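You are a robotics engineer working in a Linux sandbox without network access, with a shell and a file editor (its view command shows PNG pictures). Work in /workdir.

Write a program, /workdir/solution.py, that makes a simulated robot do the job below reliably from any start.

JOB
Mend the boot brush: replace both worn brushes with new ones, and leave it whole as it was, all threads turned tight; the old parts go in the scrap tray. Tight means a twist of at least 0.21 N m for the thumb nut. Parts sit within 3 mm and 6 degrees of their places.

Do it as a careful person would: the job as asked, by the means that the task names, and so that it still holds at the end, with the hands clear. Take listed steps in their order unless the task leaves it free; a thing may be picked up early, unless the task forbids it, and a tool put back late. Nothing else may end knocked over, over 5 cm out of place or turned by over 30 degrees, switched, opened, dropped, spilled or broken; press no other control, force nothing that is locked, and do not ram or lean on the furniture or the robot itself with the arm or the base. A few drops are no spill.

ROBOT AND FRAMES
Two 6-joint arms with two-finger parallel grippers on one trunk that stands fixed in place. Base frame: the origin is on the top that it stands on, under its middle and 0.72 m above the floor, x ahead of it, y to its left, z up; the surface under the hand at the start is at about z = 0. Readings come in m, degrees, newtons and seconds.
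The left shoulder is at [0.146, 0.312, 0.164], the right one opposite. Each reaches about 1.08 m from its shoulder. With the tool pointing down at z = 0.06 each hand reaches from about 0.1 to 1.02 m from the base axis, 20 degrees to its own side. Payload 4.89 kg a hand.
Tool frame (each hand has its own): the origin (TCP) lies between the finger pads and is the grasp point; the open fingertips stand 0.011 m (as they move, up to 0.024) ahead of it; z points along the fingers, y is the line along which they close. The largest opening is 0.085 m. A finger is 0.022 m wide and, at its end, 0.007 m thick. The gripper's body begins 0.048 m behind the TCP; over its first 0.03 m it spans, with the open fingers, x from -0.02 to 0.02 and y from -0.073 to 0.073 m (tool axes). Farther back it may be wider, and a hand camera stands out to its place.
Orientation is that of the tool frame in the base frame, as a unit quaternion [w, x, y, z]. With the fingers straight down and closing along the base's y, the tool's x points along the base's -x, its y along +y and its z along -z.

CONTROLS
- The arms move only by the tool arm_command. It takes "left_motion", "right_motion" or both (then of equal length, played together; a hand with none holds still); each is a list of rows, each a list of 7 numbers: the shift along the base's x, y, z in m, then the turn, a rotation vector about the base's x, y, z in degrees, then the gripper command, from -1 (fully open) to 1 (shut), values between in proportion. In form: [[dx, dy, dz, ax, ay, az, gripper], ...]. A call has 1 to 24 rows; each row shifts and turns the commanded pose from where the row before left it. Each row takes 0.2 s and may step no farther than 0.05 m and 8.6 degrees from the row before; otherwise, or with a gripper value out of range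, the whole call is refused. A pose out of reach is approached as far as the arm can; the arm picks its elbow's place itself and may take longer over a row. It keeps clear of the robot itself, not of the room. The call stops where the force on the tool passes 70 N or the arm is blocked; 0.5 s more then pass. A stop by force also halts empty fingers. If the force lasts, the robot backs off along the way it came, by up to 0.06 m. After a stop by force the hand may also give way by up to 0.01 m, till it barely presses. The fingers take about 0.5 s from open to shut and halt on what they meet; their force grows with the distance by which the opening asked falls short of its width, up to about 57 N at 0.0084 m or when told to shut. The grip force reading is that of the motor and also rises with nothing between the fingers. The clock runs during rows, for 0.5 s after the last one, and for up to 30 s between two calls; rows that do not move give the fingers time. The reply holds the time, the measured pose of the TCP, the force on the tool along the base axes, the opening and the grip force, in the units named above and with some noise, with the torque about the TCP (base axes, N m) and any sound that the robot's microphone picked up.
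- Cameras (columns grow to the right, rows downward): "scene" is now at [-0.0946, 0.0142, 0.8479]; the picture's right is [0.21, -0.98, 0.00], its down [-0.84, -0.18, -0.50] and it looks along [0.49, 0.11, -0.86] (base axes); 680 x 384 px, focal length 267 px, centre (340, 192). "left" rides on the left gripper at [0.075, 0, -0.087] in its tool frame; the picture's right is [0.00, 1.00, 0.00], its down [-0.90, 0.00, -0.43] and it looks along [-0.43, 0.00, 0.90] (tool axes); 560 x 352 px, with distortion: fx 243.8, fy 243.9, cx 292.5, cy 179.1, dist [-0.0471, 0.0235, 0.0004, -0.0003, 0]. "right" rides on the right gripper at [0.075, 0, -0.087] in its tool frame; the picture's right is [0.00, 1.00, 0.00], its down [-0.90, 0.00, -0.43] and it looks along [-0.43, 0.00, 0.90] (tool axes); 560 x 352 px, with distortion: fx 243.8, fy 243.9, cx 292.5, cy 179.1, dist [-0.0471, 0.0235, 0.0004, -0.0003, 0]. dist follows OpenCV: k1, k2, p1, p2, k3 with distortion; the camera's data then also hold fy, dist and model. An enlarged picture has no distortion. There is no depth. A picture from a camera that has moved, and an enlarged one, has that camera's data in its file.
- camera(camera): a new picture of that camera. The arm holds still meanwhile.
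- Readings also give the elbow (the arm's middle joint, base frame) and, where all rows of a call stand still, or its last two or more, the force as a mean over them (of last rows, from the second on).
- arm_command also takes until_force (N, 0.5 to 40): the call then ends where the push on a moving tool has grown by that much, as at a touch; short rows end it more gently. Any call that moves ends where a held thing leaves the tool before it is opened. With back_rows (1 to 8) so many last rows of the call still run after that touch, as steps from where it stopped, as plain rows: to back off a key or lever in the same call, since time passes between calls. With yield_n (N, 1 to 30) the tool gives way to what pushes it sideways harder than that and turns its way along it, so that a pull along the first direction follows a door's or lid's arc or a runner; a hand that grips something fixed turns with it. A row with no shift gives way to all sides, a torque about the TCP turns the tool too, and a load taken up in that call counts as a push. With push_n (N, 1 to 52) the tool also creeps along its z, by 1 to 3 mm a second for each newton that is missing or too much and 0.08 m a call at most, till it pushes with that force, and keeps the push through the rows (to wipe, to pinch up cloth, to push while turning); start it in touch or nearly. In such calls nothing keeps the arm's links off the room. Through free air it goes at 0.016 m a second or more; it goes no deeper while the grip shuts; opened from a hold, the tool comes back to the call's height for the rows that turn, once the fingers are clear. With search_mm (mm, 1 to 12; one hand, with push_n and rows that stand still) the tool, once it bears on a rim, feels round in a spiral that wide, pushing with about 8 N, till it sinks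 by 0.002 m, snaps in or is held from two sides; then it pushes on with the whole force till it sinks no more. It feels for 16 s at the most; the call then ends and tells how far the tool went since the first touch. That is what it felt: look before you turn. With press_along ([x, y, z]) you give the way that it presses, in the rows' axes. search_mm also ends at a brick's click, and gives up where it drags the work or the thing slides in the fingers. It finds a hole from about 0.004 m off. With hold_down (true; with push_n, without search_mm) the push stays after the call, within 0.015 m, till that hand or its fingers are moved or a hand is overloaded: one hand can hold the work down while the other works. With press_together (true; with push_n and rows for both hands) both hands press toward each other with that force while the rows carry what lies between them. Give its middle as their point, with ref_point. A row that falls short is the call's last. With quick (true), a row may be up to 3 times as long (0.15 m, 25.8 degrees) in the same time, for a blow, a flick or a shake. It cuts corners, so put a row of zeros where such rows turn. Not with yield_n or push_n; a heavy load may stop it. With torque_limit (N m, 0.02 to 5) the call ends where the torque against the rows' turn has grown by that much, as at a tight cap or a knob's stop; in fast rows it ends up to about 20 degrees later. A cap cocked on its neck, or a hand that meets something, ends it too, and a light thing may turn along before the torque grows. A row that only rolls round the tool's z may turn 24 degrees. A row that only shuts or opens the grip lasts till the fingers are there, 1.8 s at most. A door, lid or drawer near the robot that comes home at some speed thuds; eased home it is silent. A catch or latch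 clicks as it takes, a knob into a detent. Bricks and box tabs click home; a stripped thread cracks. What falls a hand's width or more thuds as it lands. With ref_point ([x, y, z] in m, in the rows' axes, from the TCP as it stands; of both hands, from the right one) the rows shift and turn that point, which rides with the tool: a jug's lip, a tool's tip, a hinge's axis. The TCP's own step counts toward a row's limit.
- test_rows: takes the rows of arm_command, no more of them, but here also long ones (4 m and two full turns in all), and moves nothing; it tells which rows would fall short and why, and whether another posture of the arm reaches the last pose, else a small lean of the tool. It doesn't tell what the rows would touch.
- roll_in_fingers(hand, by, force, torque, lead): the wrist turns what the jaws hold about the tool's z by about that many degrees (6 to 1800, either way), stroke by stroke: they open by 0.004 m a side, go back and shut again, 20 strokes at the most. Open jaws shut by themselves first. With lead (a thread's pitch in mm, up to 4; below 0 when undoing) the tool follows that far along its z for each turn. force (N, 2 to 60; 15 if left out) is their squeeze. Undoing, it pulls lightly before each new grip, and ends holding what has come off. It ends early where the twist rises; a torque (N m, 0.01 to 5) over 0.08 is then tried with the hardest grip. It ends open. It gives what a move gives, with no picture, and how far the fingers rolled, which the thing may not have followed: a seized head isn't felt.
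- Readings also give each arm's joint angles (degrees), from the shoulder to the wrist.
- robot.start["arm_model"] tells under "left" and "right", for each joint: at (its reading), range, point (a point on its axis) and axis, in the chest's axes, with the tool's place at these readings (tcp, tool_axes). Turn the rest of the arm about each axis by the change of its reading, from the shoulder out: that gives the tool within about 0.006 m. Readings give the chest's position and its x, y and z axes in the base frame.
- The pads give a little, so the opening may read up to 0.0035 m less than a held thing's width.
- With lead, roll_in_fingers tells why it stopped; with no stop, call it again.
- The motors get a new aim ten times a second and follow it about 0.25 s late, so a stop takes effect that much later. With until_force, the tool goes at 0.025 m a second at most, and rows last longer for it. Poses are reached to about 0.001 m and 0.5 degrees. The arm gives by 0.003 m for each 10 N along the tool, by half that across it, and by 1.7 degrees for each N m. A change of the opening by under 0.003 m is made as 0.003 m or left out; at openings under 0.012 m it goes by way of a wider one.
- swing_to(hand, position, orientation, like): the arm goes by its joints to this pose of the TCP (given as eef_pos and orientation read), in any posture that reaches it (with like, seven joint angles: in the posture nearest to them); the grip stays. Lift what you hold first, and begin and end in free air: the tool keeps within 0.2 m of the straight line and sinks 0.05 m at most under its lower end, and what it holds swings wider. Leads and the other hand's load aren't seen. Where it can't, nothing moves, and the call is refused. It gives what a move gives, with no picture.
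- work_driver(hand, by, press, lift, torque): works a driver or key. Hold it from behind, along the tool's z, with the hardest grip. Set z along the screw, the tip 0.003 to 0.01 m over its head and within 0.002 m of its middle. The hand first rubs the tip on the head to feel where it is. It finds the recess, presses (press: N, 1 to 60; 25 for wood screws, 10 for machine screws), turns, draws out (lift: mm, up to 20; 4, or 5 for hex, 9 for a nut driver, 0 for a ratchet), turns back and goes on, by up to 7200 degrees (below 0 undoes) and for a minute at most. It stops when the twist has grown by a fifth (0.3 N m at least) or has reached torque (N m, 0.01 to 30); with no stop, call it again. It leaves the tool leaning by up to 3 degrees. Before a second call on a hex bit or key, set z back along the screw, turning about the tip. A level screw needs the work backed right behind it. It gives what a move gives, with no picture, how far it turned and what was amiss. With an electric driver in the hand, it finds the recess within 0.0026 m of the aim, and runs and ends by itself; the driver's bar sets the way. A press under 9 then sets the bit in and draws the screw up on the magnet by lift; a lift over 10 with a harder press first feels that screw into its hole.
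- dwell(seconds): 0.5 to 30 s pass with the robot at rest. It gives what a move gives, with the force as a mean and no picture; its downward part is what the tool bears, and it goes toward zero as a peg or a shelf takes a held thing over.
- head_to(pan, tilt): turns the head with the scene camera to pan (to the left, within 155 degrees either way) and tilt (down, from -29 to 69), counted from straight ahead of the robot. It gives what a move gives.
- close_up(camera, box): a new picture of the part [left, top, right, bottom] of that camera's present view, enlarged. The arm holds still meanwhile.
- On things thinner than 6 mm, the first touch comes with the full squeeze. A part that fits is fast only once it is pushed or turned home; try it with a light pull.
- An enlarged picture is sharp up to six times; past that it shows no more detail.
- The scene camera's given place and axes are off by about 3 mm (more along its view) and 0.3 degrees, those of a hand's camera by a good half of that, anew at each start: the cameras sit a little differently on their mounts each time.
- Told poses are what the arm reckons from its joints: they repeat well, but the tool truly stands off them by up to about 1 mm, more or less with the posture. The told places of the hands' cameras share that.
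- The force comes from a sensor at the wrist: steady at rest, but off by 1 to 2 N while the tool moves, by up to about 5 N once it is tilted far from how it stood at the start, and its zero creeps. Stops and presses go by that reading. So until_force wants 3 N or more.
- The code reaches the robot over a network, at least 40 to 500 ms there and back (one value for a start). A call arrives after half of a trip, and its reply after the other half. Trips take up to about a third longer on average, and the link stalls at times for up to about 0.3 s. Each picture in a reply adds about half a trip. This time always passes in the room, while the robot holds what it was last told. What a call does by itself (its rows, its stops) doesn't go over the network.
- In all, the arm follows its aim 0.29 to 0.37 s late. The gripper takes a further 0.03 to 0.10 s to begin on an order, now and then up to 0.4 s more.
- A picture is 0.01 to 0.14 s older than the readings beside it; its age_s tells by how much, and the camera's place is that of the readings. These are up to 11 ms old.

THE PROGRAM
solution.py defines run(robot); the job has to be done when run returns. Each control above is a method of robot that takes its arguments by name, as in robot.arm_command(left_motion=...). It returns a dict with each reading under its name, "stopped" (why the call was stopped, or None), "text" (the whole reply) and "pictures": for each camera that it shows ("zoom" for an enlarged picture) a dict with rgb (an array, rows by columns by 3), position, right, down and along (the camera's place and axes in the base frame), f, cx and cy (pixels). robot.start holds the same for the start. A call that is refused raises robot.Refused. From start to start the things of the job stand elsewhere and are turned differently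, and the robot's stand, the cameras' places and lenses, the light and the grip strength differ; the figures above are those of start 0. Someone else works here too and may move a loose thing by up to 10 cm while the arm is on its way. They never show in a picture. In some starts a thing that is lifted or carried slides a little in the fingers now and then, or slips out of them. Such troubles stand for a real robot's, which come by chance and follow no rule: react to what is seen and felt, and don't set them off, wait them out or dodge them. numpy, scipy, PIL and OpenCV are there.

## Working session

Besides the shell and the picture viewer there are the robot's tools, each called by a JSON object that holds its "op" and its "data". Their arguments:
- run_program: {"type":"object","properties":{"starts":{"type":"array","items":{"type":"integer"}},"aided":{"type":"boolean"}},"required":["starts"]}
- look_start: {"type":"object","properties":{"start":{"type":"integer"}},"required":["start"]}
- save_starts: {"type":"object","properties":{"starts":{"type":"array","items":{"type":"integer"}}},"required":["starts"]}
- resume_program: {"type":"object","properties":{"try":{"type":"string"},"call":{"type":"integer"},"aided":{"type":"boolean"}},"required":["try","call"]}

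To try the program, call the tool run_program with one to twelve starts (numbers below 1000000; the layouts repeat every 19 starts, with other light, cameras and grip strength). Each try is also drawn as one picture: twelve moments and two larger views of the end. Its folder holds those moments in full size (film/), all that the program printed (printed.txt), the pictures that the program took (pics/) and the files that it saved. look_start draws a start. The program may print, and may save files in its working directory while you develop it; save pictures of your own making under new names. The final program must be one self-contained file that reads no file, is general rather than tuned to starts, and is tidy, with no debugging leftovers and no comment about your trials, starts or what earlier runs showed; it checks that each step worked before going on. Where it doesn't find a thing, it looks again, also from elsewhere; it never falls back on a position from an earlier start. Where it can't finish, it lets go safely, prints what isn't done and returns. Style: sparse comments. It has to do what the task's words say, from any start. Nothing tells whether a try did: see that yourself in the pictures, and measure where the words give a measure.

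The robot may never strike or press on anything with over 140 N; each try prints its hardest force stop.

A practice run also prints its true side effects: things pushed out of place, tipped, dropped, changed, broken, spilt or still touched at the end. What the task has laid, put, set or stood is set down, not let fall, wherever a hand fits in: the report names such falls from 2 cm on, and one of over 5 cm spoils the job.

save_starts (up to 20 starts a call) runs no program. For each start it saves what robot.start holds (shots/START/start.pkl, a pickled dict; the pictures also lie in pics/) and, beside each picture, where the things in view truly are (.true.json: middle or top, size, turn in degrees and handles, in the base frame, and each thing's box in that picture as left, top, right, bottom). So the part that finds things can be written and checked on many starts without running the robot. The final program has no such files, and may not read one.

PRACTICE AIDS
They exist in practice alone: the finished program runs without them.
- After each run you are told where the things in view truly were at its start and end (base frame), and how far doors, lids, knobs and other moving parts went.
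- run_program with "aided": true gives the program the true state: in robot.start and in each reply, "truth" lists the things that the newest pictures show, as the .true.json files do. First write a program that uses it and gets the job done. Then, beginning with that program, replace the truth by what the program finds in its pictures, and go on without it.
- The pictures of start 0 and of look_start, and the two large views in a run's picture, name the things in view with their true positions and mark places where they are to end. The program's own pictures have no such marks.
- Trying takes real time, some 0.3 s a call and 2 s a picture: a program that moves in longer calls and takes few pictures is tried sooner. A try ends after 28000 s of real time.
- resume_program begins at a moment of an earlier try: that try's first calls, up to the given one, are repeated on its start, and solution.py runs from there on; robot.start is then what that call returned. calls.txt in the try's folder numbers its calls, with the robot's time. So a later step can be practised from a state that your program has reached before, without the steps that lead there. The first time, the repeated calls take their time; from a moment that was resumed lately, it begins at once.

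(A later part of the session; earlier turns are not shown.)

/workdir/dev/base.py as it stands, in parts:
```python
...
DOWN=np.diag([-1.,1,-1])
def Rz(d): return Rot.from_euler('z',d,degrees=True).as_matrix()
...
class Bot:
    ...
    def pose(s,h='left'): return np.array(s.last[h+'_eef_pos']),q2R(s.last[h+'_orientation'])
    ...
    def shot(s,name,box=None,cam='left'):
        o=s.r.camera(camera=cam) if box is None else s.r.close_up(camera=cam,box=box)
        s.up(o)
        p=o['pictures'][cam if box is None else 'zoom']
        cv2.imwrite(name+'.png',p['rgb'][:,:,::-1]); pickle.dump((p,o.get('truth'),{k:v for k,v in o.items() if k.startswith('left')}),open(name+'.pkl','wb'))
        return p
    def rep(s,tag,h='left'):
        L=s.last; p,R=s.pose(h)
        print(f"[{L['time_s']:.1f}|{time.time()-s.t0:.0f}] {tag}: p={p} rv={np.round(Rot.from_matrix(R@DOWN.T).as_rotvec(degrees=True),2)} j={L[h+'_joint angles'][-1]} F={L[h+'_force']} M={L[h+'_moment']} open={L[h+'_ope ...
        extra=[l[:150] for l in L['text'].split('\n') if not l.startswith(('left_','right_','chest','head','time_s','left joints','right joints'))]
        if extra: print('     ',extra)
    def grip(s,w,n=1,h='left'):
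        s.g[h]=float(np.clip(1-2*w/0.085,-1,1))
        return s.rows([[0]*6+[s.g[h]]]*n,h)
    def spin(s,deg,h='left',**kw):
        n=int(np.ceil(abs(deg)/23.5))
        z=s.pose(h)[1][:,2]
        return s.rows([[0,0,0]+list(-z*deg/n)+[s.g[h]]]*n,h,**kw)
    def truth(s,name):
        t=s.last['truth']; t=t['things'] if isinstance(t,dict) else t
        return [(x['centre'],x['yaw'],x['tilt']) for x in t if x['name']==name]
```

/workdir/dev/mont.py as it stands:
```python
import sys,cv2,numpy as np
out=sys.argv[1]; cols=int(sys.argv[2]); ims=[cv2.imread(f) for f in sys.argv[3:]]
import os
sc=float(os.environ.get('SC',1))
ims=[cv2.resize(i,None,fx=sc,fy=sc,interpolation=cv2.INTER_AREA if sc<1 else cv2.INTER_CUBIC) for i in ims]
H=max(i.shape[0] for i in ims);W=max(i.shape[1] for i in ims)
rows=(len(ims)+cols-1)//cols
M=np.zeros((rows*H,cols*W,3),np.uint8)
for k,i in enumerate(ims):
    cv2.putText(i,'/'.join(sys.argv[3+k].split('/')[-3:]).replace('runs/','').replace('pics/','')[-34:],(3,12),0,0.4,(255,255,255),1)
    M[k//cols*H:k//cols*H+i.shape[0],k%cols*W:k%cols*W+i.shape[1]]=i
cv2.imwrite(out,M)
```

{"op": "run_program", "data": {"starts": [0], "aided": true}}

```text
start 0: the program ran to its end; ended at 696 s after 387 calls; force stops 0; side effects: none; picture: runs/005_start0/film.png
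truly, at the start (base frame, m): boot brush frame middle [0.37, 0.21, 0.063], turned -90.0 degrees; new brush middle [0.324, 0.549, 0.026], turned 46.0 degrees; new brush middle [0.37, 0.418, 0.026], turned -90.0 degrees; clamp frame middle [0.377, 0.21, 0.097], turned -90.0 degrees; thumb nut middle [0.312, 0.306, 0.111], turned -90.0 degrees; thumb nut middle [0.428, 0.306, 0.111], turned -90.0 degrees; thumb nut middle [0.312, 0.114, 0.111], turned -90.0 degrees; thumb nut middle [0.428, 0.114, 0.111], turned -90.0 degrees; worn brush middle [0.37, 0.292, 0.074], turned -90.0 degrees; worn brush middle [0.37, 0.128, 0.074], turned 90.0 degrees; scrub scrap top [0.37, -0.27, 0.013], turned -90.0 degrees; boot brush leaflet middle [0.652, 0.071, 0.133], turned -90.0 degrees; entrance door lever middle [0.767, -0.241, 0.36], turned to -0.0 degrees (shut 0.0, open 35.0); repair work board middle [0.37, 0.095, 0.005], turned -90.0 degrees
truly, at the end (base frame, m): boot brush frame middle [0.37, 0.21, 0.063], turned -90.0 degrees; new brush middle [0.324, 0.549, 0.026], turned 46.0 degrees; new brush middle [0.37, 0.418, 0.026], turned -90.0 degrees; clamp frame middle [0.377, 0.21, 0.097], turned -90.0 degrees; thumb nut middle [0.262, -0.015, 0.017], turned -53.0 degrees; thumb nut middle [0.262, 0.036, 0.017], turned 125.0 degrees; thumb nut middle [0.262, -0.119, 0.017], turned 67.0 degrees; thumb nut middle [0.262, -0.067, 0.017], turned 125.0 degrees; worn brush middle [0.37, 0.292, 0.074], turned -90.0 degrees; worn brush middle [0.37, 0.128, 0.074], turned 90.0 degrees; scrub scrap top [0.37, -0.27, 0.013], turned -90.0 degrees; repair work board middle [0.37, 0.095, 0.005], turned -90.0 degrees; boot brush leaflet middle [0.652, 0.071, 0.133], turned -90.0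 degrees; yellow avalanche beacon mode dial middle [0.588, -0.75, 0.156], turned to 0.0 degrees (shut 0.0, open 120.0)
truly, parts that move: entrance door lever turns from 0 (shut) to 35 (open) degrees: -0 at the start, -0 to -0 on the way, -0 at the end; yellow avalanche beacon mode dial turns from 0 (shut) to 120 (open) degrees: 0 at the start, 0 to 0 on the way, 0 at the end
 0.7, -0.3] M=[-0.13, -0.03, -0.03] open=0.04 gf=0.1
[639.6|1014] shut: p=[0.4283 0.3067 0.134 ] rv=[  -0.     -0.14 -119.74] j=-123.0 F=[-0.2, 0.8, -0.1] M=[-0.13, -0.05, -0.02] open=0.0288 gf=16.8
[643.0|1026] turned: p=[0.4286 0.3056 0.1348] rv=[ -0.47   0.   150.45] j=147.3 F=[0.2, -3.9, 1.7] M=[-0.01, 0.04, -0.05] open=0.0288 gf=16.6
[644.5|1031] pull: p=[0.4286 0.3057 0.1349] rv=[ -0.47   0.   150.45] j=147.3 F=[2.1, -3.5, -6.4] M=[-0.11, -0.09, -0.04] open=0.0288 gf=16.0
[654.1|1042] set: p=[0.4278 0.3054 0.1345] rv=[   0.42    0.28 -120.15] j=-123.0 F=[0.1, 0.9, 0.3] M=[-0.16, 0.0, -0.03] open=0.04 gf=0.0
[655.5|1044] shut: p=[0.4278 0.3057 0.1346] rv=[   0.42    0.28 -120.15] j=-123.0 F=[-0.3, 1.3, 0.3] M=[-0.2, -0.01, -0.03] open=0.0301 gf=16.5
[658.9|1053] turned: p=[0.4276 0.306  0.1348] rv=[  0.    -0.62 150.34] j=147.3 F=[-0.5, 3.6, 0.3] M=[0.02, 0.08, -0.04] open=0.0301 gf=16.2
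[660.5|1056] pull: p=[0.4276 0.3059 0.1348] rv=[  0.16  -0.62 150.2 ] j=147.3 F=[1.9, 3.5, -7.5] M=[0.01, -0.06, 0.02] open=0.0301 gf=15.9
[670.0|1066] set: p=[0.4285 0.3064 0.1353] rv=[  -0.14   -0.14 -119.9 ] j=-123.2 F=[0.6, 0.0, 0.7] M=[-0.01, 0.09, -0.01] open=0.04 gf=0.0
[671.5|1068] shut: p=[0.428  0.3063 0.1356] rv=[  -0.14   -0.   -120.41] j=-123.7 F=[0.9, -0.4, 0.2] M=[0.06, 0.07, -0.04] open=0.0288 gf=15.9
[674.9|1079] turned: p=[0.428  0.3062 0.1357] rv=[ -0.16   0.47 149.84] j=146.4 F=[0.3, 0.2, 0.1] M=[-0.03, 0.04, 0.0] open=0.0288 gf=16.5
[676.4|1083] pull: p=[0.4278 0.3061 0.1382] rv=[ -0.16   0.31 149.62] j=146.2 F=[-0.1, 0.7, -0.7] M=[-0.13, -0.01, -0.03] open=0.0288 gf=16.4
[([0.262, -0.015, 0.017], -53.0, 0), ([0.428, 0.306, 0.121], -176.0, 0), ([0.262, -0.119, 0.017], 67.0, 0), ([0.262, -0.067, 0.017], 125.0, 0)]
[682.0|1093] back: p=[0.4279 0.306  0.1606] rv=[-0.34  0.    0.34] j=-3.0 F=[0.2, 0.4, -0.9] M=[-0.08, 0.04, -0.03] open=0.0288 gf=53.9
[686.8|1100] low: p=[0.2622 0.0366 0.0451] rv=[-0.13 -0.25 89.84] j=134.1 F=[-0.5, 0.1, -0.2] M=[-0.02, -0.08, -0.02] open=0.0288 gf=54.6
[689.0|1104] down: p=[0.2624 0.036  0.0343] rv=[ 0.   -0.13 89.84] j=134.2 F=[0.4, 1.2, 1.2] M=[-0.16, 0.07, -0.01] open=0.0285 gf=54.6
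      ["stopped in row 6 (left hand): the force on the tool changed by as much as was asked; the commanded pose now lies on the row's line, as far along as th"]
[([0.262, -0.015, 0.017], -53.0, 0), ([0.262, 0.036, 0.017], 125.0, 0), ([0.262, -0.119, 0.017], 67.0, 0), ([0.262, -0.067, 0.017], 125.0, 0)] [([0.37, 0.21, 0.063], -90.0, 0)]
```

```bash
cd /workdir; grep -E "pull|cal|^\[\(" runs/005_start0/printed.txt | cut -c1-200; head -30 runs/005_start0/printed.txt | tail -22| cut -c1-200; tail -3 runs/005_start0/calls.txt
```

```text
[16.6|11] cal: p=[0.3118 0.1142 0.1605] rv=[  -0.     -0.14 -120.25] j=-89.6 F=[-0.1, 0.0, -0.5] M=[0.01, 0.01, 0.0] open=0.0451 gf=0.0
[22.2|15] cal: p=[0.3125 0.1143 0.1591] rv=[  0.12   0.   -60.1 ] j=-29.3 F=[-0.1, 0.3, 0.4] M=[-0.04, 0.0, -0.01] open=0.0451 gf=0.0
[27.9|20] cal: p=[0.3116 0.1132 0.1608] rv=[0.23 0.   0.11] j=31.1 F=[0.2, 0.5, 0.0] M=[-0.08, 0.03, -0.01] open=0.0451 gf=0.0
[33.5|24] cal: p=[0.3114 0.1139 0.1604] rv=[ 0.    0.36 60.1 ] j=90.7 F=[0.5, 0.2, -0.4] M=[-0.03, 0.08, 0.01] open=0.0451 gf=0.1
[39.2|28] cal: p=[0.3112 0.1139 0.1604] rv=[  0.    -0.14 120.  ] j=150.9 F=[-0.1, 0.1, -0.1] M=[-0.01, -0.02, -0.01] open=0.0451 gf=0.0
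[51.6|47] pull: p=[0.312  0.1141 0.1289] rv=[  0.     0.76 145.3 ] j=175.7 F=[-1.3, -6.0, -5.5] M=[0.01, 0.01, -0.03] open=0.0288 gf=56.8
[68.3|71] pull: p=[0.3119 0.1141 0.1298] rv=[  0.3    0.3  144.83] j=175.4 F=[1.3, -0.3, -6.2] M=[-0.05, 0.1, 0.02] open=0.0285 gf=16.9
[84.9|96] pull: p=[0.312  0.1142 0.1311] rv=[  0.61   0.76 145.3 ] j=175.7 F=[-1.5, -5.9, -5.6] M=[-0.14, 0.06, -0.01] open=0.0294 gf=17.2
[98.8|120] pull: p=[0.3118 0.1142 0.1327] rv=[  0.46   0.   144.72] j=175.4 F=[0.3, -0.4, -6.9] M=[0.01, -0.05, 0.04] open=0.0294 gf=15.9
[115.3|148] pull: p=[0.3123 0.1141 0.1328] rv=[  0.3    0.46 145.2 ] j=175.6 F=[-1.0, -5.0, -5.5] M=[-0.17, 0.03, -0.01] open=0.0285 gf=16.2
[131.0|174] pull: p=[0.312  0.1144 0.1334] rv=[  0.46   0.46 145.3 ] j=175.7 F=[-2.3, -0.8, -4.9] M=[-0.06, 0.03, 0.03] open=0.0294 gf=16.7
[146.7|198] pull: p=[0.3117 0.1141 0.1345] rv=[ -0.15  -0.3  144.47] j=175.4 F=[2.0, -0.6, -8.2] M=[-0.11, 0.04, -0.02] open=0.0294 gf=16.7
[162.6|224] pull: p=[0.3114 0.1147 0.1357] rv=[  0.15   0.15 145.2 ] j=175.8 F=[-2.2, -1.1, -3.9] M=[-0.02, 0.02, -0.03] open=0.0285 gf=16.6
[178.5|249] pull: p=[0.3128 0.1148 0.1385] rv=[  0.76   0.15 144.98] j=175.5 F=[-0.5, 0.0, -1.0] M=[-0.04, -0.02, -0.01] open=0.0294 gf=16.0
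[([0.312, 0.306, 0.111], -90.0, 0), ([0.428, 0.306, 0.111], -90.0, 0), ([0.312, 0.115, 0.121], 122.0, 1), ([0.428, 0.114, 0.111], -90.0, 0)]
[210.6|293] pull: p=[0.4282 0.1138 0.1288] rv=[ -0.16   0.47 150.34] j=173.6 F=[1.3, -4.3, -5.5] M=[0.0, -0.13, -0.03] open=0.0288 gf=54.0
[225.6|317] pull: p=[0.428  0.114  0.1293] rv=[  0.31  -0.16 149.98] j=173.6 F=[0.7, 0.9, -6.0] M=[-0.19, 0.0, 0.02] open=0.0301 gf=15.6
[240.3|343] pull: p=[0.4274 0.1144 0.131 ] rv=[ -0.16  -0.16 149.73] j=173.3 F=[0.8, -0.3, -6.4] M=[-0.03, 0.02, 0.01] open=0.0285 gf=15.6
[256.5|367] pull: p=[0.4279 0.1139 0.131 ] rv=[  0.47  -0.47 150.34] j=174.1 F=[1.6, 3.1, -4.4] M=[-0.05, 0.04, -0.03] open=0.0301 gf=15.8
[272.8|393] pull: p=[0.428  0.1138 0.1334] rv=[  0.47  -0.16 149.87] j=173.4 F=[0.6, 0.1, -5.5] M=[-0.1, -0.04, 0.02] open=0.0288 gf=15.4
[288.6|417] pull: p=[0.4284 0.114  0.1331] rv=[  0.31   0.31 150.2 ] j=173.5 F=[0.7, 0.0, -5.4] M=[-0.08, -0.01, 0.04] open=0.0301 gf=15.7
[304.7|446] pull: p=[0.4277 0.114  0.134 ] rv=[  0.16  -0.31 150.09] j=173.7 F=[0.8, -0.5, -6.0] M=[0.02, -0.01, 0.02] open=0.0288 gf=16.0
[318.3|472] pull: p=[0.4282 0.1138 0.1359] rv=[ -0.16   0.   149.87] j=173.4 F=[0.8, 0.3, -6.4] M=[-0.12, -0.01, 0.02] open=0.0301 gf=16.2
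[334.3|498] pull: p=[0.4277 0.1142 0.1381] rv=[ -0.16  -0.16 150.09] j=173.6 F=[3.6, -2.6, -1.8] M=[-0.1, -0.04, -0.02] open=0.0285 gf=16.9
[([0.312, 0.306, 0.111], -90.0, 0), ([0.428, 0.306, 0.111], -90.0, 0), ([0.262, -0.119, 0.017], 67.0, 0), ([0.427, 0.115, 0.121], -175.0, 0)]
[366.0|549] pull: p=[0.3122 0.3064 0.1282] rv=[  0.31   0.16 150.34] j=145.6 F=[5.5, 1.5, -6.1] M=[-0.16, -0.06, -0.03] open=0.0288 gf=56.7
[379.7|575] pull: p=[0.3118 0.3062 0.1295] rv=[  0.16  -0.31 149.98] j=145.5 F=[1.0, 0.1, -5.9] M=[-0.04, 0.0, 0.02] open=0.0301 gf=16.4
[393.4|600] pull: p=[0.3118 0.306  0.1308] rv=[  0.    -0.31 149.98] j=145.6 F=[0.9, -0.2, -6.2] M=[-0.01, 0.0, 0.02] open=0.0288 gf=16.2
[410.3|631] pull: p=[0.3122 0.3061 0.131 ] rv=[  0.78  -0.16 150.2 ] j=145.7 F=[1.3, 0.5, -8.9] M=[-0.05, -0.03, 0.03] open=0.0294 gf=16.1
[426.6|658] pull: p=[0.3117 0.3063 0.1325] rv=[ -0.31   0.   149.87] j=145.1 F=[0.9, 0.4, -6.1] M=[-0.1, 0.0, 0.04] open=0.0288 gf=16.3
[440.6|683] pull: p=[0.3117 0.306  0.1334] rv=[ -0.62  -0.47 150.09] j=145.7 F=[0.4, -0.1, -6.1] M=[-0.06, -0.11, 0.03] open=0.0301 gf=16.5
[454.3|706] pull: p=[0.3122 0.3061 0.1348] rv=[  0.62  -0.16 150.34] j=146.0 F=[1.1, -0.2, -6.5] M=[0.02, 0.02, -0.01] open=0.0288 gf=16.4
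[470.2|730] pull: p=[0.3119 0.306  0.1352] rv=[ -0.16  -0.16 150.34] j=145.7 F=[0.6, -0.1, -6.2] M=[-0.02, -0.03, 0.04] open=0.0301 gf=16.3
[486.3|757] pull: p=[0.3128 0.3065 0.1383] rv=[  0.31   0.62 150.34] j=145.3 F=[0.7, -3.1, -2.1] M=[-0.1, 0.01, 0.01] open=0.0288 gf=15.7
[499.6|779] pull: p=[0.3112 0.3061 0.1388] rv=[ -0.31   0.31 150.09] j=145.2 F=[-0.1, 3.0, -1.0] M=[0.02, 0.03, 0.0] open=0.0301 gf=16.5
[515.9|805] pull: p=[0.3118 0.3062 0.1399] rv=[  0.     0.47 149.73] j=144.8 F=[-0.1, -0.2, -1.1] M=[0.03, -0.02, -0.02] open=0.0285 gf=16.0
[([0.312, 0.306, 0.121], 6.0, 0), ([0.428, 0.306, 0.111], -90.0, 0), ([0.262, -0.119, 0.017], 67.0, 0), ([0.262, -0.067, 0.017], 125.0, 0)]
[547.7|859] pull: p=[0.428  0.306  0.1289] rv=[ -0.31   0.31 150.45] j=147.2 F=[0.5, 0.4, -5.9] M=[-0.07, -0.01, 0.01] open=0.0288 gf=53.8
[564.2|890] pull: p=[0.4286 0.3057 0.1298] rv=[  0.93  -0.31 150.09] j=147.4 F=[0.9, 0.1, -6.8] M=[-0.02, 0.02, 0.02] open=0.0294 gf=16.4
[580.5|922] pull: p=[0.428  0.3061 0.1308] rv=[ -0.47   0.31 150.34] j=147.0 F=[2.8, -3.5, -5.7] M=[-0.06, -0.04, -0.06] open=0.0288 gf=16.2
[596.6|951] pull: p=[0.4283 0.3059 0.1322] rv=[  0.31  -0.16 149.98] j=147.1 F=[3.0, -3.7, -5.5] M=[-0.09, -0.02, -0.01] open=0.0301 gf=16.3
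[612.6|977] pull: p=[0.4278 0.306  0.1324] rv=[  0.31  -1.09 150.34] j=147.7 F=[1.7, 4.0, -4.9] M=[-0.12, 0.14, -0.04] open=0.0285 gf=15.7
[628.5|1001] pull: p=[0.4282 0.3059 0.133 ] rv=[ -0.16  -0.16 150.34] j=147.2 F=[1.8, -3.1, -5.5] M=[-0.13, -0.12, 0.01] open=0.0301 gf=16.2
[644.5|1031] pull: p=[0.4286 0.3057 0.1349] rv=[ -0.47   0.   150.45] j=147.3 F=[2.1, -3.5, -6.4] M=[-0.11, -0.09, -0.04] open=0.0288 gf=16.0
[660.5|1056] pull: p=[0.4276 0.3059 0.1348] rv=[  0.16  -0.62 150.2 ] j=147.3 F=[1.9, 3.5, -7.5] M=[0.01, -0.06, 0.02] open=0.0301 gf=15.9
[676.4|1083] pull: p=[0.4278 0.3061 0.1382] rv=[ -0.16   0.31 149.62] j=146.2 F=[-0.1, 0.7, -0.7] M=[-0.13, -0.01, -0.03] open=0.0288 gf=16.4
[([0.262, -0.015, 0.017], -53.0, 0), ([0.428, 0.306, 0.121], -176.0, 0), ([0.262, -0.119, 0.017], 67.0, 0), ([0.262, -0.067, 0.017], 125.0, 0)]
[([0.262, -0.015, 0.017], -53.0, 0), ([0.262, 0.036, 0.017], 125.0, 0), ([0.262, -0.119, 0.017], 67.0, 0), ([0.262, -0.067, 0.017], 125.0, 0)] [([0.37, 0.21, 0.063], -90.0, 0)]
[46.7|35] shut: p=[0.3118 0.1139 0.128 ] rv=[  -0.28   -0.28 -120.25] j=-89.6 F=[0.1, 0.6, 0.8] M=[0.02, 0.16, -0.14] open=0.0291 gf=56.9
[50.0|43] turned: p=[0.312  0.1141 0.1289] rv=[  0.     0.76 144.98] j=175.5 F=[-2.8, -1.5, 0.5] M=[0.09, 0.06, -0.03] open=0.0288 gf=56.7
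      ['left hand out of reach, approached as far as the arm can: row 12 (row 12: joint 6 at its end (1 is at the shoulder); short by 0.001 m and 5.0 degrees)']
[51.6|47] pull: p=[0.312  0.1141 0.1289] rv=[  0.     0.76 145.3 ] j=175.7 F=[-1.3, -6.0, -5.5] M=[0.01, 0.01, -0.03] open=0.0288 gf=56.8
[61.4|57] set: p=[0.3118 0.1145 0.1294] rv=[  -0.      0.14 -120.  ] j=-89.3 F=[0.4, 0.9, -0.5] M=[-0.13, 0.04, 0.0] open=0.0403 gf=0.2
[63.4|60] shut: p=[0.3116 0.1137 0.1296] rv=[  -0.      0.14 -120.  ] j=-89.1 F=[0.3, 1.0, 0.1] M=[-0.13, 0.06, -0.01] open=0.0294 gf=16.4
[66.7|67] turned: p=[0.3118 0.1141 0.1298] rv=[  0.15   0.3  144.94] j=175.5 F=[0.7, 0.0, 0.4] M=[-0.02, 0.09, -0.01] open=0.0285 gf=16.6
      ['left hand out of reach, approached as far as the arm can: row 12 (row 12: joint 6 at its end (1 is at the shoulder); short by 0.001 m and 5.0 degrees)']
[68.3|71] pull: p=[0.3119 0.1141 0.1298] rv=[  0.3    0.3  144.83] j=175.4 F=[1.3, -0.3, -6.2] M=[-0.05, 0.1, 0.02] open=0.0285 gf=16.9
[77.9|80] set: p=[0.3115 0.1147 0.1304] rv=[  -0.55   -0.28 -119.9 ] j=-89.5 F=[0.4, -0.3, 0.1] M=[0.03, 0.06, 0.0] open=0.04 gf=0.1
[79.3|82] shut: p=[0.3119 0.1143 0.1306] rv=[  -0.14   -0.   -119.9 ] j=-89.3 F=[0.6, 0.2, 0.3] M=[-0.07, -0.06, 0.02] open=0.0294 gf=15.9
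[83.3|92] turned: p=[0.312  0.1142 0.1311] rv=[  0.46   0.76 145.3 ] j=175.6 F=[-3.3, -4.0, 2.8] M=[-0.13, 0.14, -0.02] open=0.0294 gf=16.7
      ['left hand out of reach, approached as far as the arm can: row 12 (row 12: joint 6 at its end (1 is at the shoulder); short by 0.001 m and 5.0 degrees)']
[84.9|96] pull: p=[0.312  0.1142 0.1311] rv=[  0.61   0.76 145.3 ] j=175.7 F=[-1.5, -5.9, -5.6] M=[-0.14, 0.06, -0.01] open=0.0294 gf=17.2
[92.4|105] set: p=[0.3118 0.1142 0.1309] rv=[  -0.42    0.14 -119.9 ] j=-89.3 F=[0.5, 0.2, 0.9] M=[-0.04, 0.06, 0.0] open=0.04 gf=0.0
[93.8|107] shut: p=[0.3119 0.114  0.1317] rv=[  -0.    -0.  -119.9] j=-89.1 F=[0.0, 0.3, 0.3] M=[-0.06, -0.01, -0.01] open=0.0294 gf=16.2
[97.2|115] turned: p=[0.3118 0.1142 0.1327] rv=[  0.46   0.   144.94] j=175.7 F=[-1.6, 0.7, 2.4] M=[0.03, -0.05, -0.03] open=0.0294 gf=16.3
      ['left hand out of reach, approached as far as the arm can: row 12 (row 12: joint 6 at its end (1 is at the shoulder); short by 0.001 m and 5.0 degrees)']
[98.8|120] pull: p=[0.3118 0.1142 0.1327] rv=[  0.46   0.   144.72] j=175.4 F=[0.3, -0.4, -6.9] M=[0.01, -0.05, 0.04] open=0.0294 gf=15.9
[108.2|131] set: p=[0.312  0.1145 0.132 ] rv=[   0.28    0.28 -120.  ] j=-89.1 F=[0.6, 0.0, 0.1] M=[0.0, 0.1, 0.0] open=0.04 gf=0.0
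[110.3|135] shut: p=[0.3123 0.1144 0.132 ] rv=[  -0.14    0.28 -119.9 ] j=-89.2 F=[0.4, 0.5, -0.3] M=[-0.07, 0.05, 0.0] open=0.0285 gf=16.4
[113.7|145] turned: p=[0.3122 0.1141 0.1328] rv=[  0.3    0.46 145.09] j=175.7 F=[-2.5, -2.6, 3.1] M=[-0.21, 0.11, -0.05] open=0.0285 gf=15.9
385 691.8 s arm_command
386 695.2 s arm_command
387 695.6 s camera
```

```bash
cd /workdir; SC=0.6 python3 dev/mont.py /tmp/m.png 4 $(for i in $(seq 1 18); do echo shots/$i/pics/000_left.png; done) runs/005_start0/top.png runs/005_start0/top2.png
```

```text
(no output)
```

View /tmp/m.png

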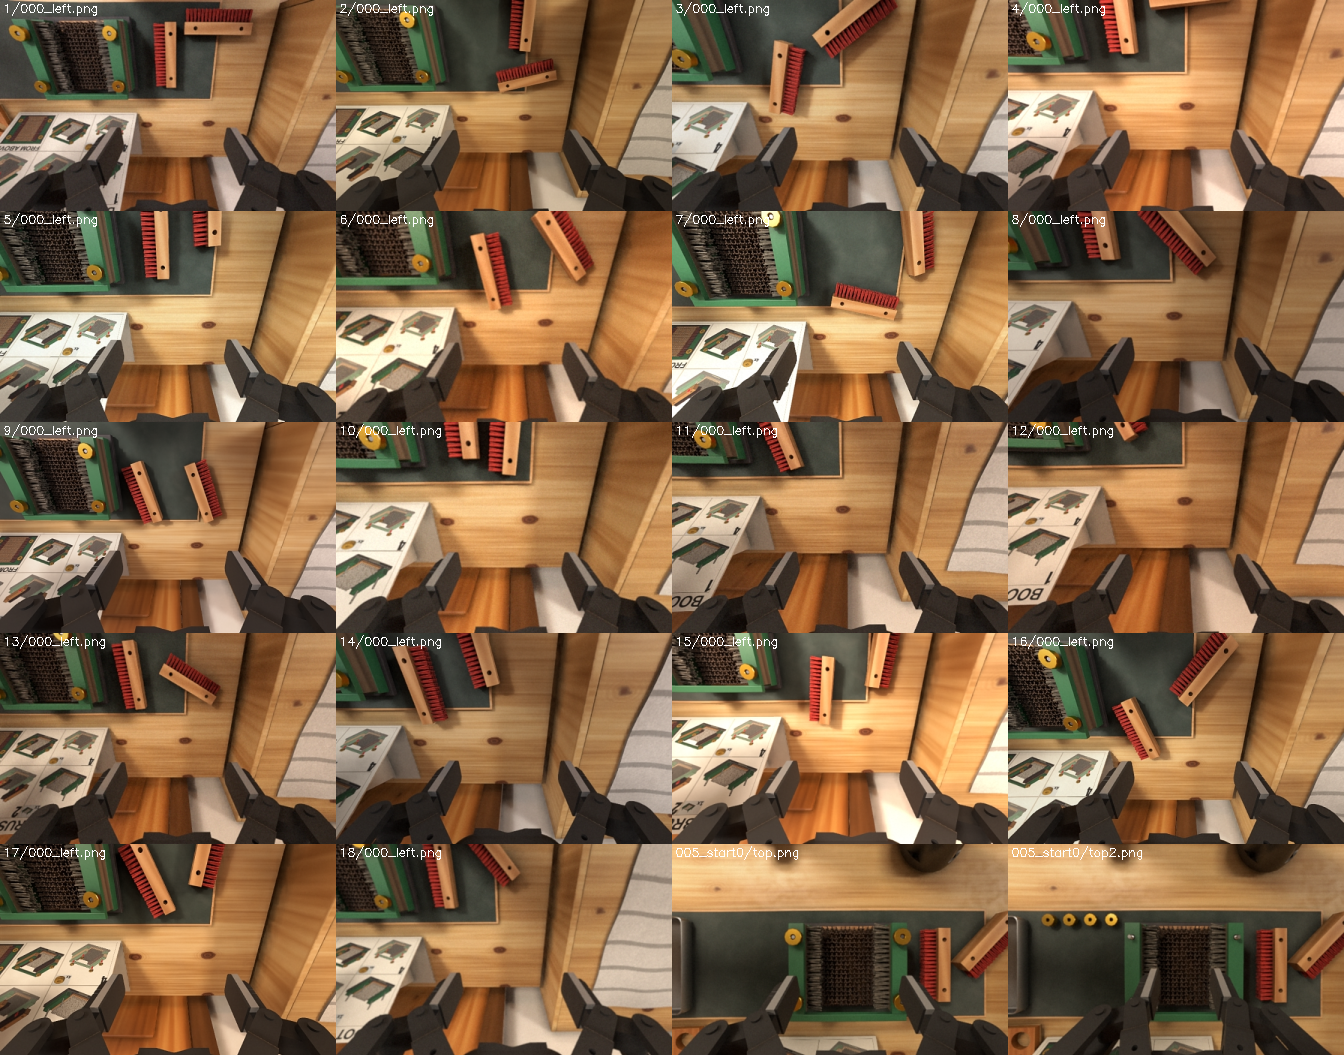

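```bash
cd /workdir; cat >> dev/base.py <<'E'
    def sync(s):
        s.cp,s.cR=s.pose()
    def go(s,p=None,R=None,g=None,step=0.045,hold=0,**kw):
        p=s.cp if p is None else np.array(p,float); R=s.cR if R is None else R
        if g is not None: s.g['left']=g
        d=p-s.cp; rv=Rot.from_matrix(R@s.cR.T).as_rotvec(degrees=True)
        n=int(max(1,np.ceil(np.linalg.norm(d)/step),np.ceil(np.linalg.norm(rv)/8)))
        rows=[list(d/n)+list(rv/n)+[s.g['left']]]*n+[[0]*6+[s.g['left']]]*hold
        for i in range(0,len(rows),24):
            o=s.rows(rows[i:i+24],**kw)
            if o['stopped']: break
        if o['stopped']:
            t=np.dot(s.pose()[0]-s.cp,d)/max(d@d,1e-12); s.cp=s.cp+t*d; s.cR=Rot.from_rotvec(rv*t,degrees=True).as_matrix()@s.cR
        else: s.cp,s.cR=p,R
        return o
    def err(s,tag):
        p,R=s.pose(); print(tag,'err mm',np.round((p-s.cp)*1000,1),'deg',np.round(Rot.from_matrix(R@s.cR.T).as_rotvec(degrees=True),2))
    def twist(s,deg,**kw):
        s.spin(deg,**kw); s.cR=Rz(deg)@s.cR
E
cat dev/base.py > solution.py; cat >> solution.py <<'E'
def run(robot):
    b=Bot(robot); b.sync()
    for k,p in enumerate([[0.37,0.1,0.2],[0.37,0.1,0.16],[0.372,0.1,0.16],[0.372,0.101,0.16],[0.371,0.1,0.159],[0.42,0.3,0.2],[0.42,0.3,0.17],[0.37,0.1,0.16]]):
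        b.go(p,DOWN); b.err(f'm{k}')
        if k in (1,4,7): b.go(hold=3); b.err('  hold')
    b.grip(0.085)
    b.go([0.42,0.21,0.20],DOWN); b.shot('clampA')
    b.go([0.37,0.114,0.17],DOWN); b.shot('clampB'); b.shot('clampBz',[232,110,352,190])
    b.grip(0.04); b.twist(-180); b.go([0.393,0.114,0.16]); b.err('above'); b.shot('clampC')
    b.go([0.393,0.114,0.1165]); b.err('down'); b.rep('down')
    b.grip(0.0); b.rep('shut'); b.shot('clampD')
    b.go([0.393,0.114,0.156],step=0.005,until_force=25); b.rep('lifted'); b.go(hold=3); b.rep('still'); b.shot('clampE'); print(b.truth('clamp frame'))
    b.shot('clampEs',[240,135,370,230],cam='scene')
    R=Rz(90)@b.cR
    b.go([0.393,-0.03,0.16]); b.go([0.299,-0.035,0.16],Rz(-90)@b.cR if 0 else b.cR@np.eye(3))
    b.go([0.491,-0.035,0.16],R); b.rep('carried'); b.shot('clampF'); print(b.truth('clamp frame'))
    b.go([0.491,-0.035,0.045]); b.go([0.491,-0.035,0.02],step=0.003,until_force=4); b.rep('set'); park=b.cp.copy(); parkR=b.cR.copy()
    b.grip(0.04); b.go(park+[0,0,0.12]); b.shot('clampG'); print(b.truth('clamp frame'))
    b.go([0.40,-0.03,0.26],DOWN); b.shot('clampH')
    b.grip(0.075)
    for i,(y,ty) in enumerate([(0.128,-0.308),(0.292,-0.232)]):
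        b.go([0.37,y,0.19],DOWN); b.shot(f'worn{i}A')
        b.go([0.37,y,0.087]); b.rep('down'); b.grip(0.0); b.rep('shut'); b.shot(f'worn{i}B')
        b.go([0.37,y,0.16],step=0.01,until_force=30); b.go(hold=3); b.rep('lifted'); b.shot(f'worn{i}C'); print(b.truth('worn brush'))
        b.go([0.37,ty,0.16]); b.shot(f'worn{i}D'); b.go([0.37,ty,0.055]); b.go([0.37,ty,0.03],step=0.003,until_force=4); b.rep('set')
        b.grip(0.066); b.go([0.37,ty,0.19]); b.grip(0.075); b.shot(f'worn{i}E'); print(b.truth('worn brush'))
    b.go([0.42,0.21,0.20],DOWN); b.shot('bareA')
    b.go([0.37,0.114,0.17],DOWN); b.shot('bareB'); b.shot('bareBz',[232,110,352,190])
    b.go([0.37,0.306,0.17],DOWN); b.shot('bareC')
    b.go([0.40,0.48,0.25],DOWN); b.shot('newA')
    for i,(x,y,yaw,ty) in enumerate([(0.37,0.418,0,0.292),(0.324,0.549,-44,0.128)]):
        b.go([x,y,0.16],Rz(yaw)@DOWN); b.shot(f'new{i}A')
        b.go([x,y,0.039]); b.rep('down'); b.grip(0.0); b.rep('shut')
        b.go([x,y,0.16]); b.go(hold=2); b.rep('lifted'); b.shot(f'new{i}B'); print(b.truth('new brush'))
        b.go([0.37,ty,0.16],DOWN); b.go([0.37,ty,0.15]); b.err('over'); b.shot(f'new{i}C'); b.shot(f'new{i}Cz',[190,40,400,170]); print(b.truth('new brush'))
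        b.go([0.37,ty,0.08],step=0.005,until_force=12); b.rep('in'); b.shot(f'new{i}D'); print(b.truth('new brush'))
        b.grip(0.07); b.go([0.37,ty,0.19]); b.grip(0.075);b.shot(f'new{i}E'); print(b.truth('new brush'))
    b.grip(0.04)
    b.go(park+[0,0,0.15],parkR); b.go(park+[0,0,0.0005]); b.grip(0.0); b.rep('shut'); b.go(park+[0,0,0.13])
    b.go([0.393,0.114,0.16],Rz(-180)@DOWN); b.go([0.393,0.114,0.148]); b.err('over'); b.shot('clampI'); print(b.truth('clamp frame'))
    b.go([0.393,0.114,0.11],step=0.003,until_force=12); b.rep('in'); b.grip(0.04); b.go([0.393,0.114,0.17]); b.shot('clampJ'); print(b.truth('clamp frame'))
    b.twist(180); b.go([0.42,0.21,0.20],DOWN); b.shot('clampK')
E
```

```text
(no output)
```

{"op": "resume_program", "data": {"try": "runs/005_start0", "call": 387, "aided": true}}

```text
start 0: the program ran to its end; ended at 889 s after 130 calls; force stops 0; side effects: none; picture: runs/006_start0/film.png
truly, at the start (base frame, m): boot brush frame middle [0.37, 0.21, 0.063], turned -90.0 degrees; new brush middle [0.324, 0.549, 0.026], turned 46.0 degrees; new brush middle [0.37, 0.418, 0.026], turned -90.0 degrees; clamp frame middle [0.377, 0.21, 0.097], turned -90.0 degrees; thumb nut middle [0.312, 0.306, 0.111], turned -90.0 degrees; thumb nut middle [0.428, 0.306, 0.111], turned -90.0 degrees; thumb nut middle [0.312, 0.114, 0.111], turned -90.0 degrees; thumb nut middle [0.428, 0.114, 0.111], turned -90.0 degrees; worn brush middle [0.37, 0.292, 0.074], turned -90.0 degrees; worn brush middle [0.37, 0.128, 0.074], turned 90.0 degrees; scrub scrap top [0.37, -0.27, 0.013], turned -90.0 degrees; boot brush leaflet middle [0.652, 0.071, 0.133], turned -90.0 degrees; entrance door lever middle [0.767, -0.241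, 0.36], turned to -0.0 degrees (shut 0.0, open 35.0); repair work board middle [0.37, 0.095, 0.005], turned -90.0 degrees
truly, at the end (base frame, m): boot brush frame middle [0.37, 0.21, 0.063], turned -90.0 degrees; new brush middle [0.37, 0.128, 0.074], turned 90.0 degrees; new brush middle [0.371, 0.292, 0.074], turned -90.0 degrees; clamp frame middle [0.411, -0.053, 0.015], turned 0.0 degrees; thumb nut middle [0.262, -0.016, 0.017], turned -53.0 degrees; thumb nut middle [0.262, 0.036, 0.017], turned 125.0 degrees; thumb nut middle [0.262, -0.119, 0.017], turned 67.0 degrees; thumb nut middle [0.262, -0.067, 0.017], turned 125.0 degrees; worn brush middle [0.37, -0.232, 0.03], turned -90.0 degrees; worn brush middle [0.37, -0.308, 0.03], turned 90.0 degrees; scrub scrap top [0.37, -0.27, 0.013], turned -90.0 degrees; repair work board middle [0.37, 0.095, 0.005], turned -90.0 degrees; boot brush leaflet middle [0.652, 0.071, 0.133], turned -90.0 degrees; yellow avalanche beacon mode dial middle [0.588, -0.75, 0.156], turned to 0.0 degrees (shut 0.0, open 120.0)
truly, parts that move: entrance door lever turns from 0 (shut) to 35 (open) degrees: -0 at the start, -0 to -0 on the way, -0 at the end; yellow avalanche beacon mode dial turns from 0 (shut) to 120 (open) degrees: 0 at the start, 0 to 0 on the way, 0 at the end
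.0752 gf=0.1
[822.9|163] shut: p=[0.3695 0.418  0.0394] rv=[0.11 0.23 0.11] j=-25.0 F=[0.3, 0.2, 0.0] M=[-0.07, 0.05, -0.03] open=0.056 gf=56.2
[826.2|168] lifted: p=[0.3699 0.418  0.16  ] rv=[0.   0.23 0.11] j=-25.0 F=[0.2, 0.7, -1.1] M=[-0.12, 0.02, -0.05] open=0.056 gf=55.9
[([0.324, 0.549, 0.026], 46.0, 0), ([0.37, 0.418, 0.147], -90.0, 0)]
over err mm [-0.2 -0.3 -0.3] deg [0.   0.23 0.11]
[([0.324, 0.549, 0.026], 46.0, 0), ([0.37, 0.292, 0.136], -90.0, 0)]
[834.3|181] in: p=[0.3702 0.2914 0.0874] rv=[0.   0.23 0.11] j=-0.9 F=[-0.2, 0.7, -1.6] M=[-0.13, -0.01, 0.0] open=0.056 gf=56.8
      ["stopped in row 14 (left hand): the force on the tool changed by as much as was asked; the commanded pose now lies on the row's line, as far along as t"]
[([0.324, 0.549, 0.026], 46.0, 0), ([0.371, 0.292, 0.074], -90.0, 0)]
[([0.324, 0.549, 0.026], 46.0, 0), ([0.371, 0.292, 0.074], -90.0, 0)]
[843.9|193] down: p=[0.3236 0.5479 0.0392] rv=[ -0.12   0.23 -43.79] j=-96.8 F=[-0.2, 0.0, 0.1] M=[-0.02, -0.04, 0.0] open=0.0752 gf=0.0
[845.9|197] shut: p=[0.3233 0.5481 0.0394] rv=[  0.     0.12 -43.79] j=-96.9 F=[-0.7, -0.2, 2.5] M=[-0.09, 0.04, 0.02] open=0.056 gf=57.0
[849.0|202] lifted: p=[0.3236 0.5485 0.1601] rv=[  0.12   0.35 -43.79] j=-96.6 F=[-0.5, -0.2, -1.3] M=[0.01, -0.1, -0.02] open=0.056 gf=56.7
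[([0.323, 0.549, 0.147], 46.0, 1), ([0.371, 0.292, 0.074], -90.0, 0)]
over err mm [-0.2 -0.9 -0.4] deg [-0.23  0.34  0.11]
[([0.369, 0.127, 0.136], 90.0, 1), ([0.371, 0.292, 0.074], -90.0, 0)]
[857.1|216] in: p=[0.3703 0.1274 0.1284] rv=[-0.46  0.46  0.  ] j=24.7 F=[0.1, 0.3, -1.3] M=[-0.05, -0.02, -0.05] open=0.056 gf=56.2
      ["stopped in row 7 (left hand): the force on the tool changed by as much as was asked; the commanded pose now lies on the row's line, as far along as th"]
[([0.37, 0.128, 0.116], 90.0, 5), ([0.371, 0.292, 0.074], -90.0, 0)]
[([0.37, 0.128, 0.074], 90.0, 0), ([0.371, 0.292, 0.074], -90.0, 0)]
[870.0|233] shut: p=[ 0.4906 -0.0357  0.0358] rv=[  0.38   0.38 -89.84] j=-55.3 F=[-0.3, 0.8, 0.7] M=[-0.32, -0.26, -0.02] open=0.0282 gf=56.9
over err mm [-1.2 -1.2 -0.4] deg [-0.11 -0.46  0.46]
[([0.411, -0.053, 0.015], 0.0, 0)]
[880.4|248] in: p=[0.3921 0.1126 0.1151] rv=[   0.72   -0.18 -179.54] j=-153.9 F=[0.0, 0.4, 0.3] M=[-0.07, 0.0, -0.01] open=0.0 gf=45.1
      ["stopped in row 13 (left hand): the force on the tool changed by as much as was asked; the commanded pose now lies on the row's line, as far along as t"]
[([0.411, -0.053, 0.015], 0.0, 0)]
```

```bash
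cd /workdir; cut -c1-190 runs/006_start0/printed.txt | head -58; R=runs/006_start0; python3 dev/mont.py /tmp/m.png 2 $R/clampA.png $R/clampBz.png $R/clampD.png $R/clampE.png $R/clampF.png $R/clampH.png
```

```text
m0 err mm [-0.1 -0.2  0.4] deg [ 0.11 -0.11  0.34]
m1 err mm [ 0.1 -0.1  0. ] deg [ 0.   -0.23  0.34]
  hold err mm [-0.2  0.   0.3] deg [ 0.   -0.34  0.34]
m2 err mm [ 0.1 -0.6  0.4] deg [ 0.   -0.34  0.34]
m3 err mm [-0.1 -0.5  0.2] deg [ 0.   -0.34  0.34]
m4 err mm [-0.3  0.4  0.1] deg [ 0.   -0.34  0.34]
  hold err mm [-0.3  0.4  0.1] deg [ 0.   -0.34  0.34]
m5 err mm [ 0.3  0.  -0.1] deg [-0.11 -0.34  0.34]
m6 err mm [-0.2 -0.4  0. ] deg [ 0.   -0.23  0.34]
m7 err mm [-0.5 -0.4  0.1] deg [ 0.23 -0.23  0.46]
  hold err mm [-0.3 -0.1  0.1] deg [ 0.   -0.34  0.46]
above err mm [-0.1  0.1 -0.2] deg [ 0.   -0.34  0.34]
down err mm [0. 0. 0.] deg [ 0.11 -0.34  0.34]
[725.7|27] down: p=[0.393  0.114  0.1165] rv=[   0.54    0.18 -179.66] j=-154.3 F=[0.1, 0.9, 0.3] M=[-0.14, 0.02, -0.01] open=0.0403 gf=0.1
[727.1|31] shut: p=[0.393  0.1141 0.1168] rv=[   0.72   -0.   -179.65] j=-154.3 F=[-0.9, 0.8, 1.9] M=[-0.23, 0.07, -0.06] open=0.0282 gf=56.3
[730.1|37] lifted: p=[0.3928 0.1133 0.1554] rv=[   0.54   -0.36 -179.66] j=-154.3 F=[0.0, -0.2, -2.9] M=[-0.19, -0.02, -0.04] open=0.0282 gf=57.1
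[731.9|40] still: p=[0.3928 0.1133 0.1554] rv=[   0.54   -0.36 -179.66] j=-154.3 F=[-0.4, 0.2, -2.6] M=[-0.24, -0.07, -0.05] open=0.0282 gf=57.1
[([0.376, 0.209, 0.136], -90.0, 0)]
[739.8|51] carried: p=[ 0.4914 -0.0354  0.1602] rv=[  0.38   0.25 -90.  ] j=-55.6 F=[-0.1, 0.1, -2.1] M=[-0.06, -0.25, -0.03] open=0.0282 gf=56.8
[([0.396, -0.051, 0.14], 0.0, 0)]
[744.0|58] set: p=[ 0.4913 -0.0351  0.035 ] rv=[  0.25   0.38 -89.59] j=-55.3 F=[-0.2, 0.4, -1.8] M=[-0.08, -0.22, -0.01] open=0.0282 gf=56.2
      ["stopped in row 6 (left hand): the force on the tool changed by as much as was asked; the commanded pose now lies on the row's line, as far along as th"]
[([0.395, -0.052, 0.015], 0.0, 0)]
[756.7|72] down: p=[0.3701 0.1273 0.0877] rv=[-0.23  0.34  0.23] j=25.0 F=[-0.1, 0.0, 0.4] M=[-0.03, -0.04, -0.02] open=0.0752 gf=0.1
[758.7|76] shut: p=[0.37   0.1274 0.0879] rv=[-0.23  0.23  0.11] j=25.0 F=[-0.1, 0.2, 0.5] M=[-0.04, -0.08, -0.01] open=0.056 gf=57.1
[764.9|85] lifted: p=[0.3697 0.1282 0.1603] rv=[-0.23  0.34  0.23] j=25.0 F=[0.1, -0.9, -1.7] M=[0.11, 0.0, -0.04] open=0.056 gf=55.8
[([0.37, 0.292, 0.074], -90.0, 0), ([0.369, 0.128, 0.146], 90.0, 0)]
[772.7|98] set: p=[ 0.3701 -0.308   0.044 ] rv=[-0.23  0.23  0.23] j=57.3 F=[-0.6, 0.3, 0.3] M=[-0.03, -0.08, -0.02] open=0.056 gf=56.3
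      ["stopped in row 7 (left hand): the force on the tool changed by as much as was asked; the commanded pose now lies on the row's line, as far along as th"]
[([0.37, 0.292, 0.074], -90.0, 0), ([0.37, -0.308, 0.03], 90.0, 0)]
[784.5|111] down: p=[0.3707 0.292  0.0873] rv=[-0.11  0.34  0.11] j=-1.1 F=[0.0, 0.5, 1.0] M=[-0.09, -0.01, -0.02] open=0.0752 gf=0.0
[786.4|114] shut: p=[0.3706 0.2919 0.0876] rv=[-0.23  0.11  0.11] j=-1.1 F=[-1.2, 0.1, 2.9] M=[-0.06, 0.06, -0.04] open=0.056 gf=56.3
[792.5|124] lifted: p=[0.3703 0.2922 0.1605] rv=[-0.23  0.23  0.11] j=-1.1 F=[0.3, 0.1, -1.6] M=[-0.02, 0.04, -0.04] open=0.056 gf=56.3
[([0.37, 0.292, 0.147], -90.0, 0), ([0.37, -0.308, 0.03], 90.0, 0)]
[800.2|136] set: p=[ 0.3708 -0.2322  0.0502] rv=[0.   0.34 0.11] j=53.9 F=[0.4, -0.1, 0.2] M=[-0.07, -0.06, -0.01] open=0.056 gf=56.8
      ["stopped in row 4 (left hand): the force on the tool changed by as much as was asked; the commanded pose now lies on the row's line, as far along as th"]
[([0.37, -0.232, 0.03], -90.0, 0), ([0.37, -0.308, 0.03], 90.0, 0)]
[820.9|160] down: p=[0.3697 0.4181 0.0393] rv=[0.   0.34 0.11] j=-25.0 F=[-0.3, -0.2, -0.2] M=[0.02, -0.07, -0.01] open=0.0752 gf=0.1
[822.9|163] shut: p=[0.3695 0.418  0.0394] rv=[0.11 0.23 0.11] j=-25.0 F=[0.3, 0.2, 0.0] M=[-0.07, 0.05, -0.03] open=0.056 gf=56.2
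[826.2|168] lifted: p=[0.3699 0.418  0.16  ] rv=[0.   0.23 0.11] j=-25.0 F=[0.2, 0.7, -1.1] M=[-0.12, 0.02, -0.05] open=0.056 gf=55.9
[([0.324, 0.549, 0.026], 46.0, 0), ([0.37, 0.418, 0.147], -90.0, 0)]
over err mm [-0.2 -0.3 -0.3] deg [0.   0.23 0.11]
[([0.324, 0.549, 0.026], 46.0, 0), ([0.37, 0.292, 0.136], -90.0, 0)]
[834.3|181] in: p=[0.3702 0.2914 0.0874] rv=[0.   0.23 0.11] j=-0.9 F=[-0.2, 0.7, -1.6] M=[-0.13, -0.01, 0.0] open=0.056 gf=56.8
      ["stopped in row 14 (left hand): the force on the tool changed by as much as was asked; the commanded pose now lies on the row's line, as far along as t"]
[([0.324, 0.549, 0.026], 46.0, 0), ([0.371, 0.292, 0.074], -90.0, 0)]
[([0.324, 0.549, 0.026], 46.0, 0), ([0.371, 0.292, 0.074], -90.0, 0)]
[843.9|193] down: p=[0.3236 0.5479 0.0392] rv=[ -0.12   0.23 -43.79] j=-96.8 F=[-0.2, 0.0, 0.1] M=[-0.02, -0.04, 0.0] open=0.0752 gf=0.0
[845.9|197] shut: p=[0.3233 0.5481 0.0394] rv=[  0.     0.12 -43.79] j=-96.9 F=[-0.7, -0.2, 2.5] M=[-0.09, 0.04, 0.02] open=0.056 gf=57.0
[849.0|202] lifted: p=[0.3236 0.5485 0.1601] rv=[  0.12   0.35 -43.79] j=-96.6 F=[-0.5, -0.2, -1.3] M=[0.01, -0.1, -0.02] open=0.056 gf=56.7
[([0.323, 0.549, 0.147], 46.0, 1), ([0.371, 0.292, 0.074], -90.0, 0)]
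over err mm [-0.2 -0.9 -0.4] deg [-0.23  0.34  0.11]
[([0.369, 0.127, 0.136], 90.0, 1), ([0.371, 0.292, 0.074], -90.0, 0)]
[857.1|216] in: p=[0.3703 0.1274 0.1284] rv=[-0.46  0.46  0.  ] j=24.7 F=[0.1, 0.3, -1.3] M=[-0.05, -0.02, -0.05] open=0.056 gf=56.2
      ["stopped in row 7 (left hand): the force on the tool changed by as much as was asked; the commanded pose now lies on the row's line, as far along as th"]
[([0.37, 0.128, 0.116], 90.0, 5), ([0.371, 0.292, 0.074], -90.0, 0)]
[([0.37, 0.128, 0.074], 90.0, 0), ([0.371, 0.292, 0.074], -90.0, 0)]
[870.0|233] shut: p=[ 0.4906 -0.0357  0.0358] rv=[  0.38   0.38 -89.84] j=-55.3 F=[-0.3, 0.8, 0.7] M=[-0.32, -0.26, -0.02] open=0.0282 gf=56.9
```

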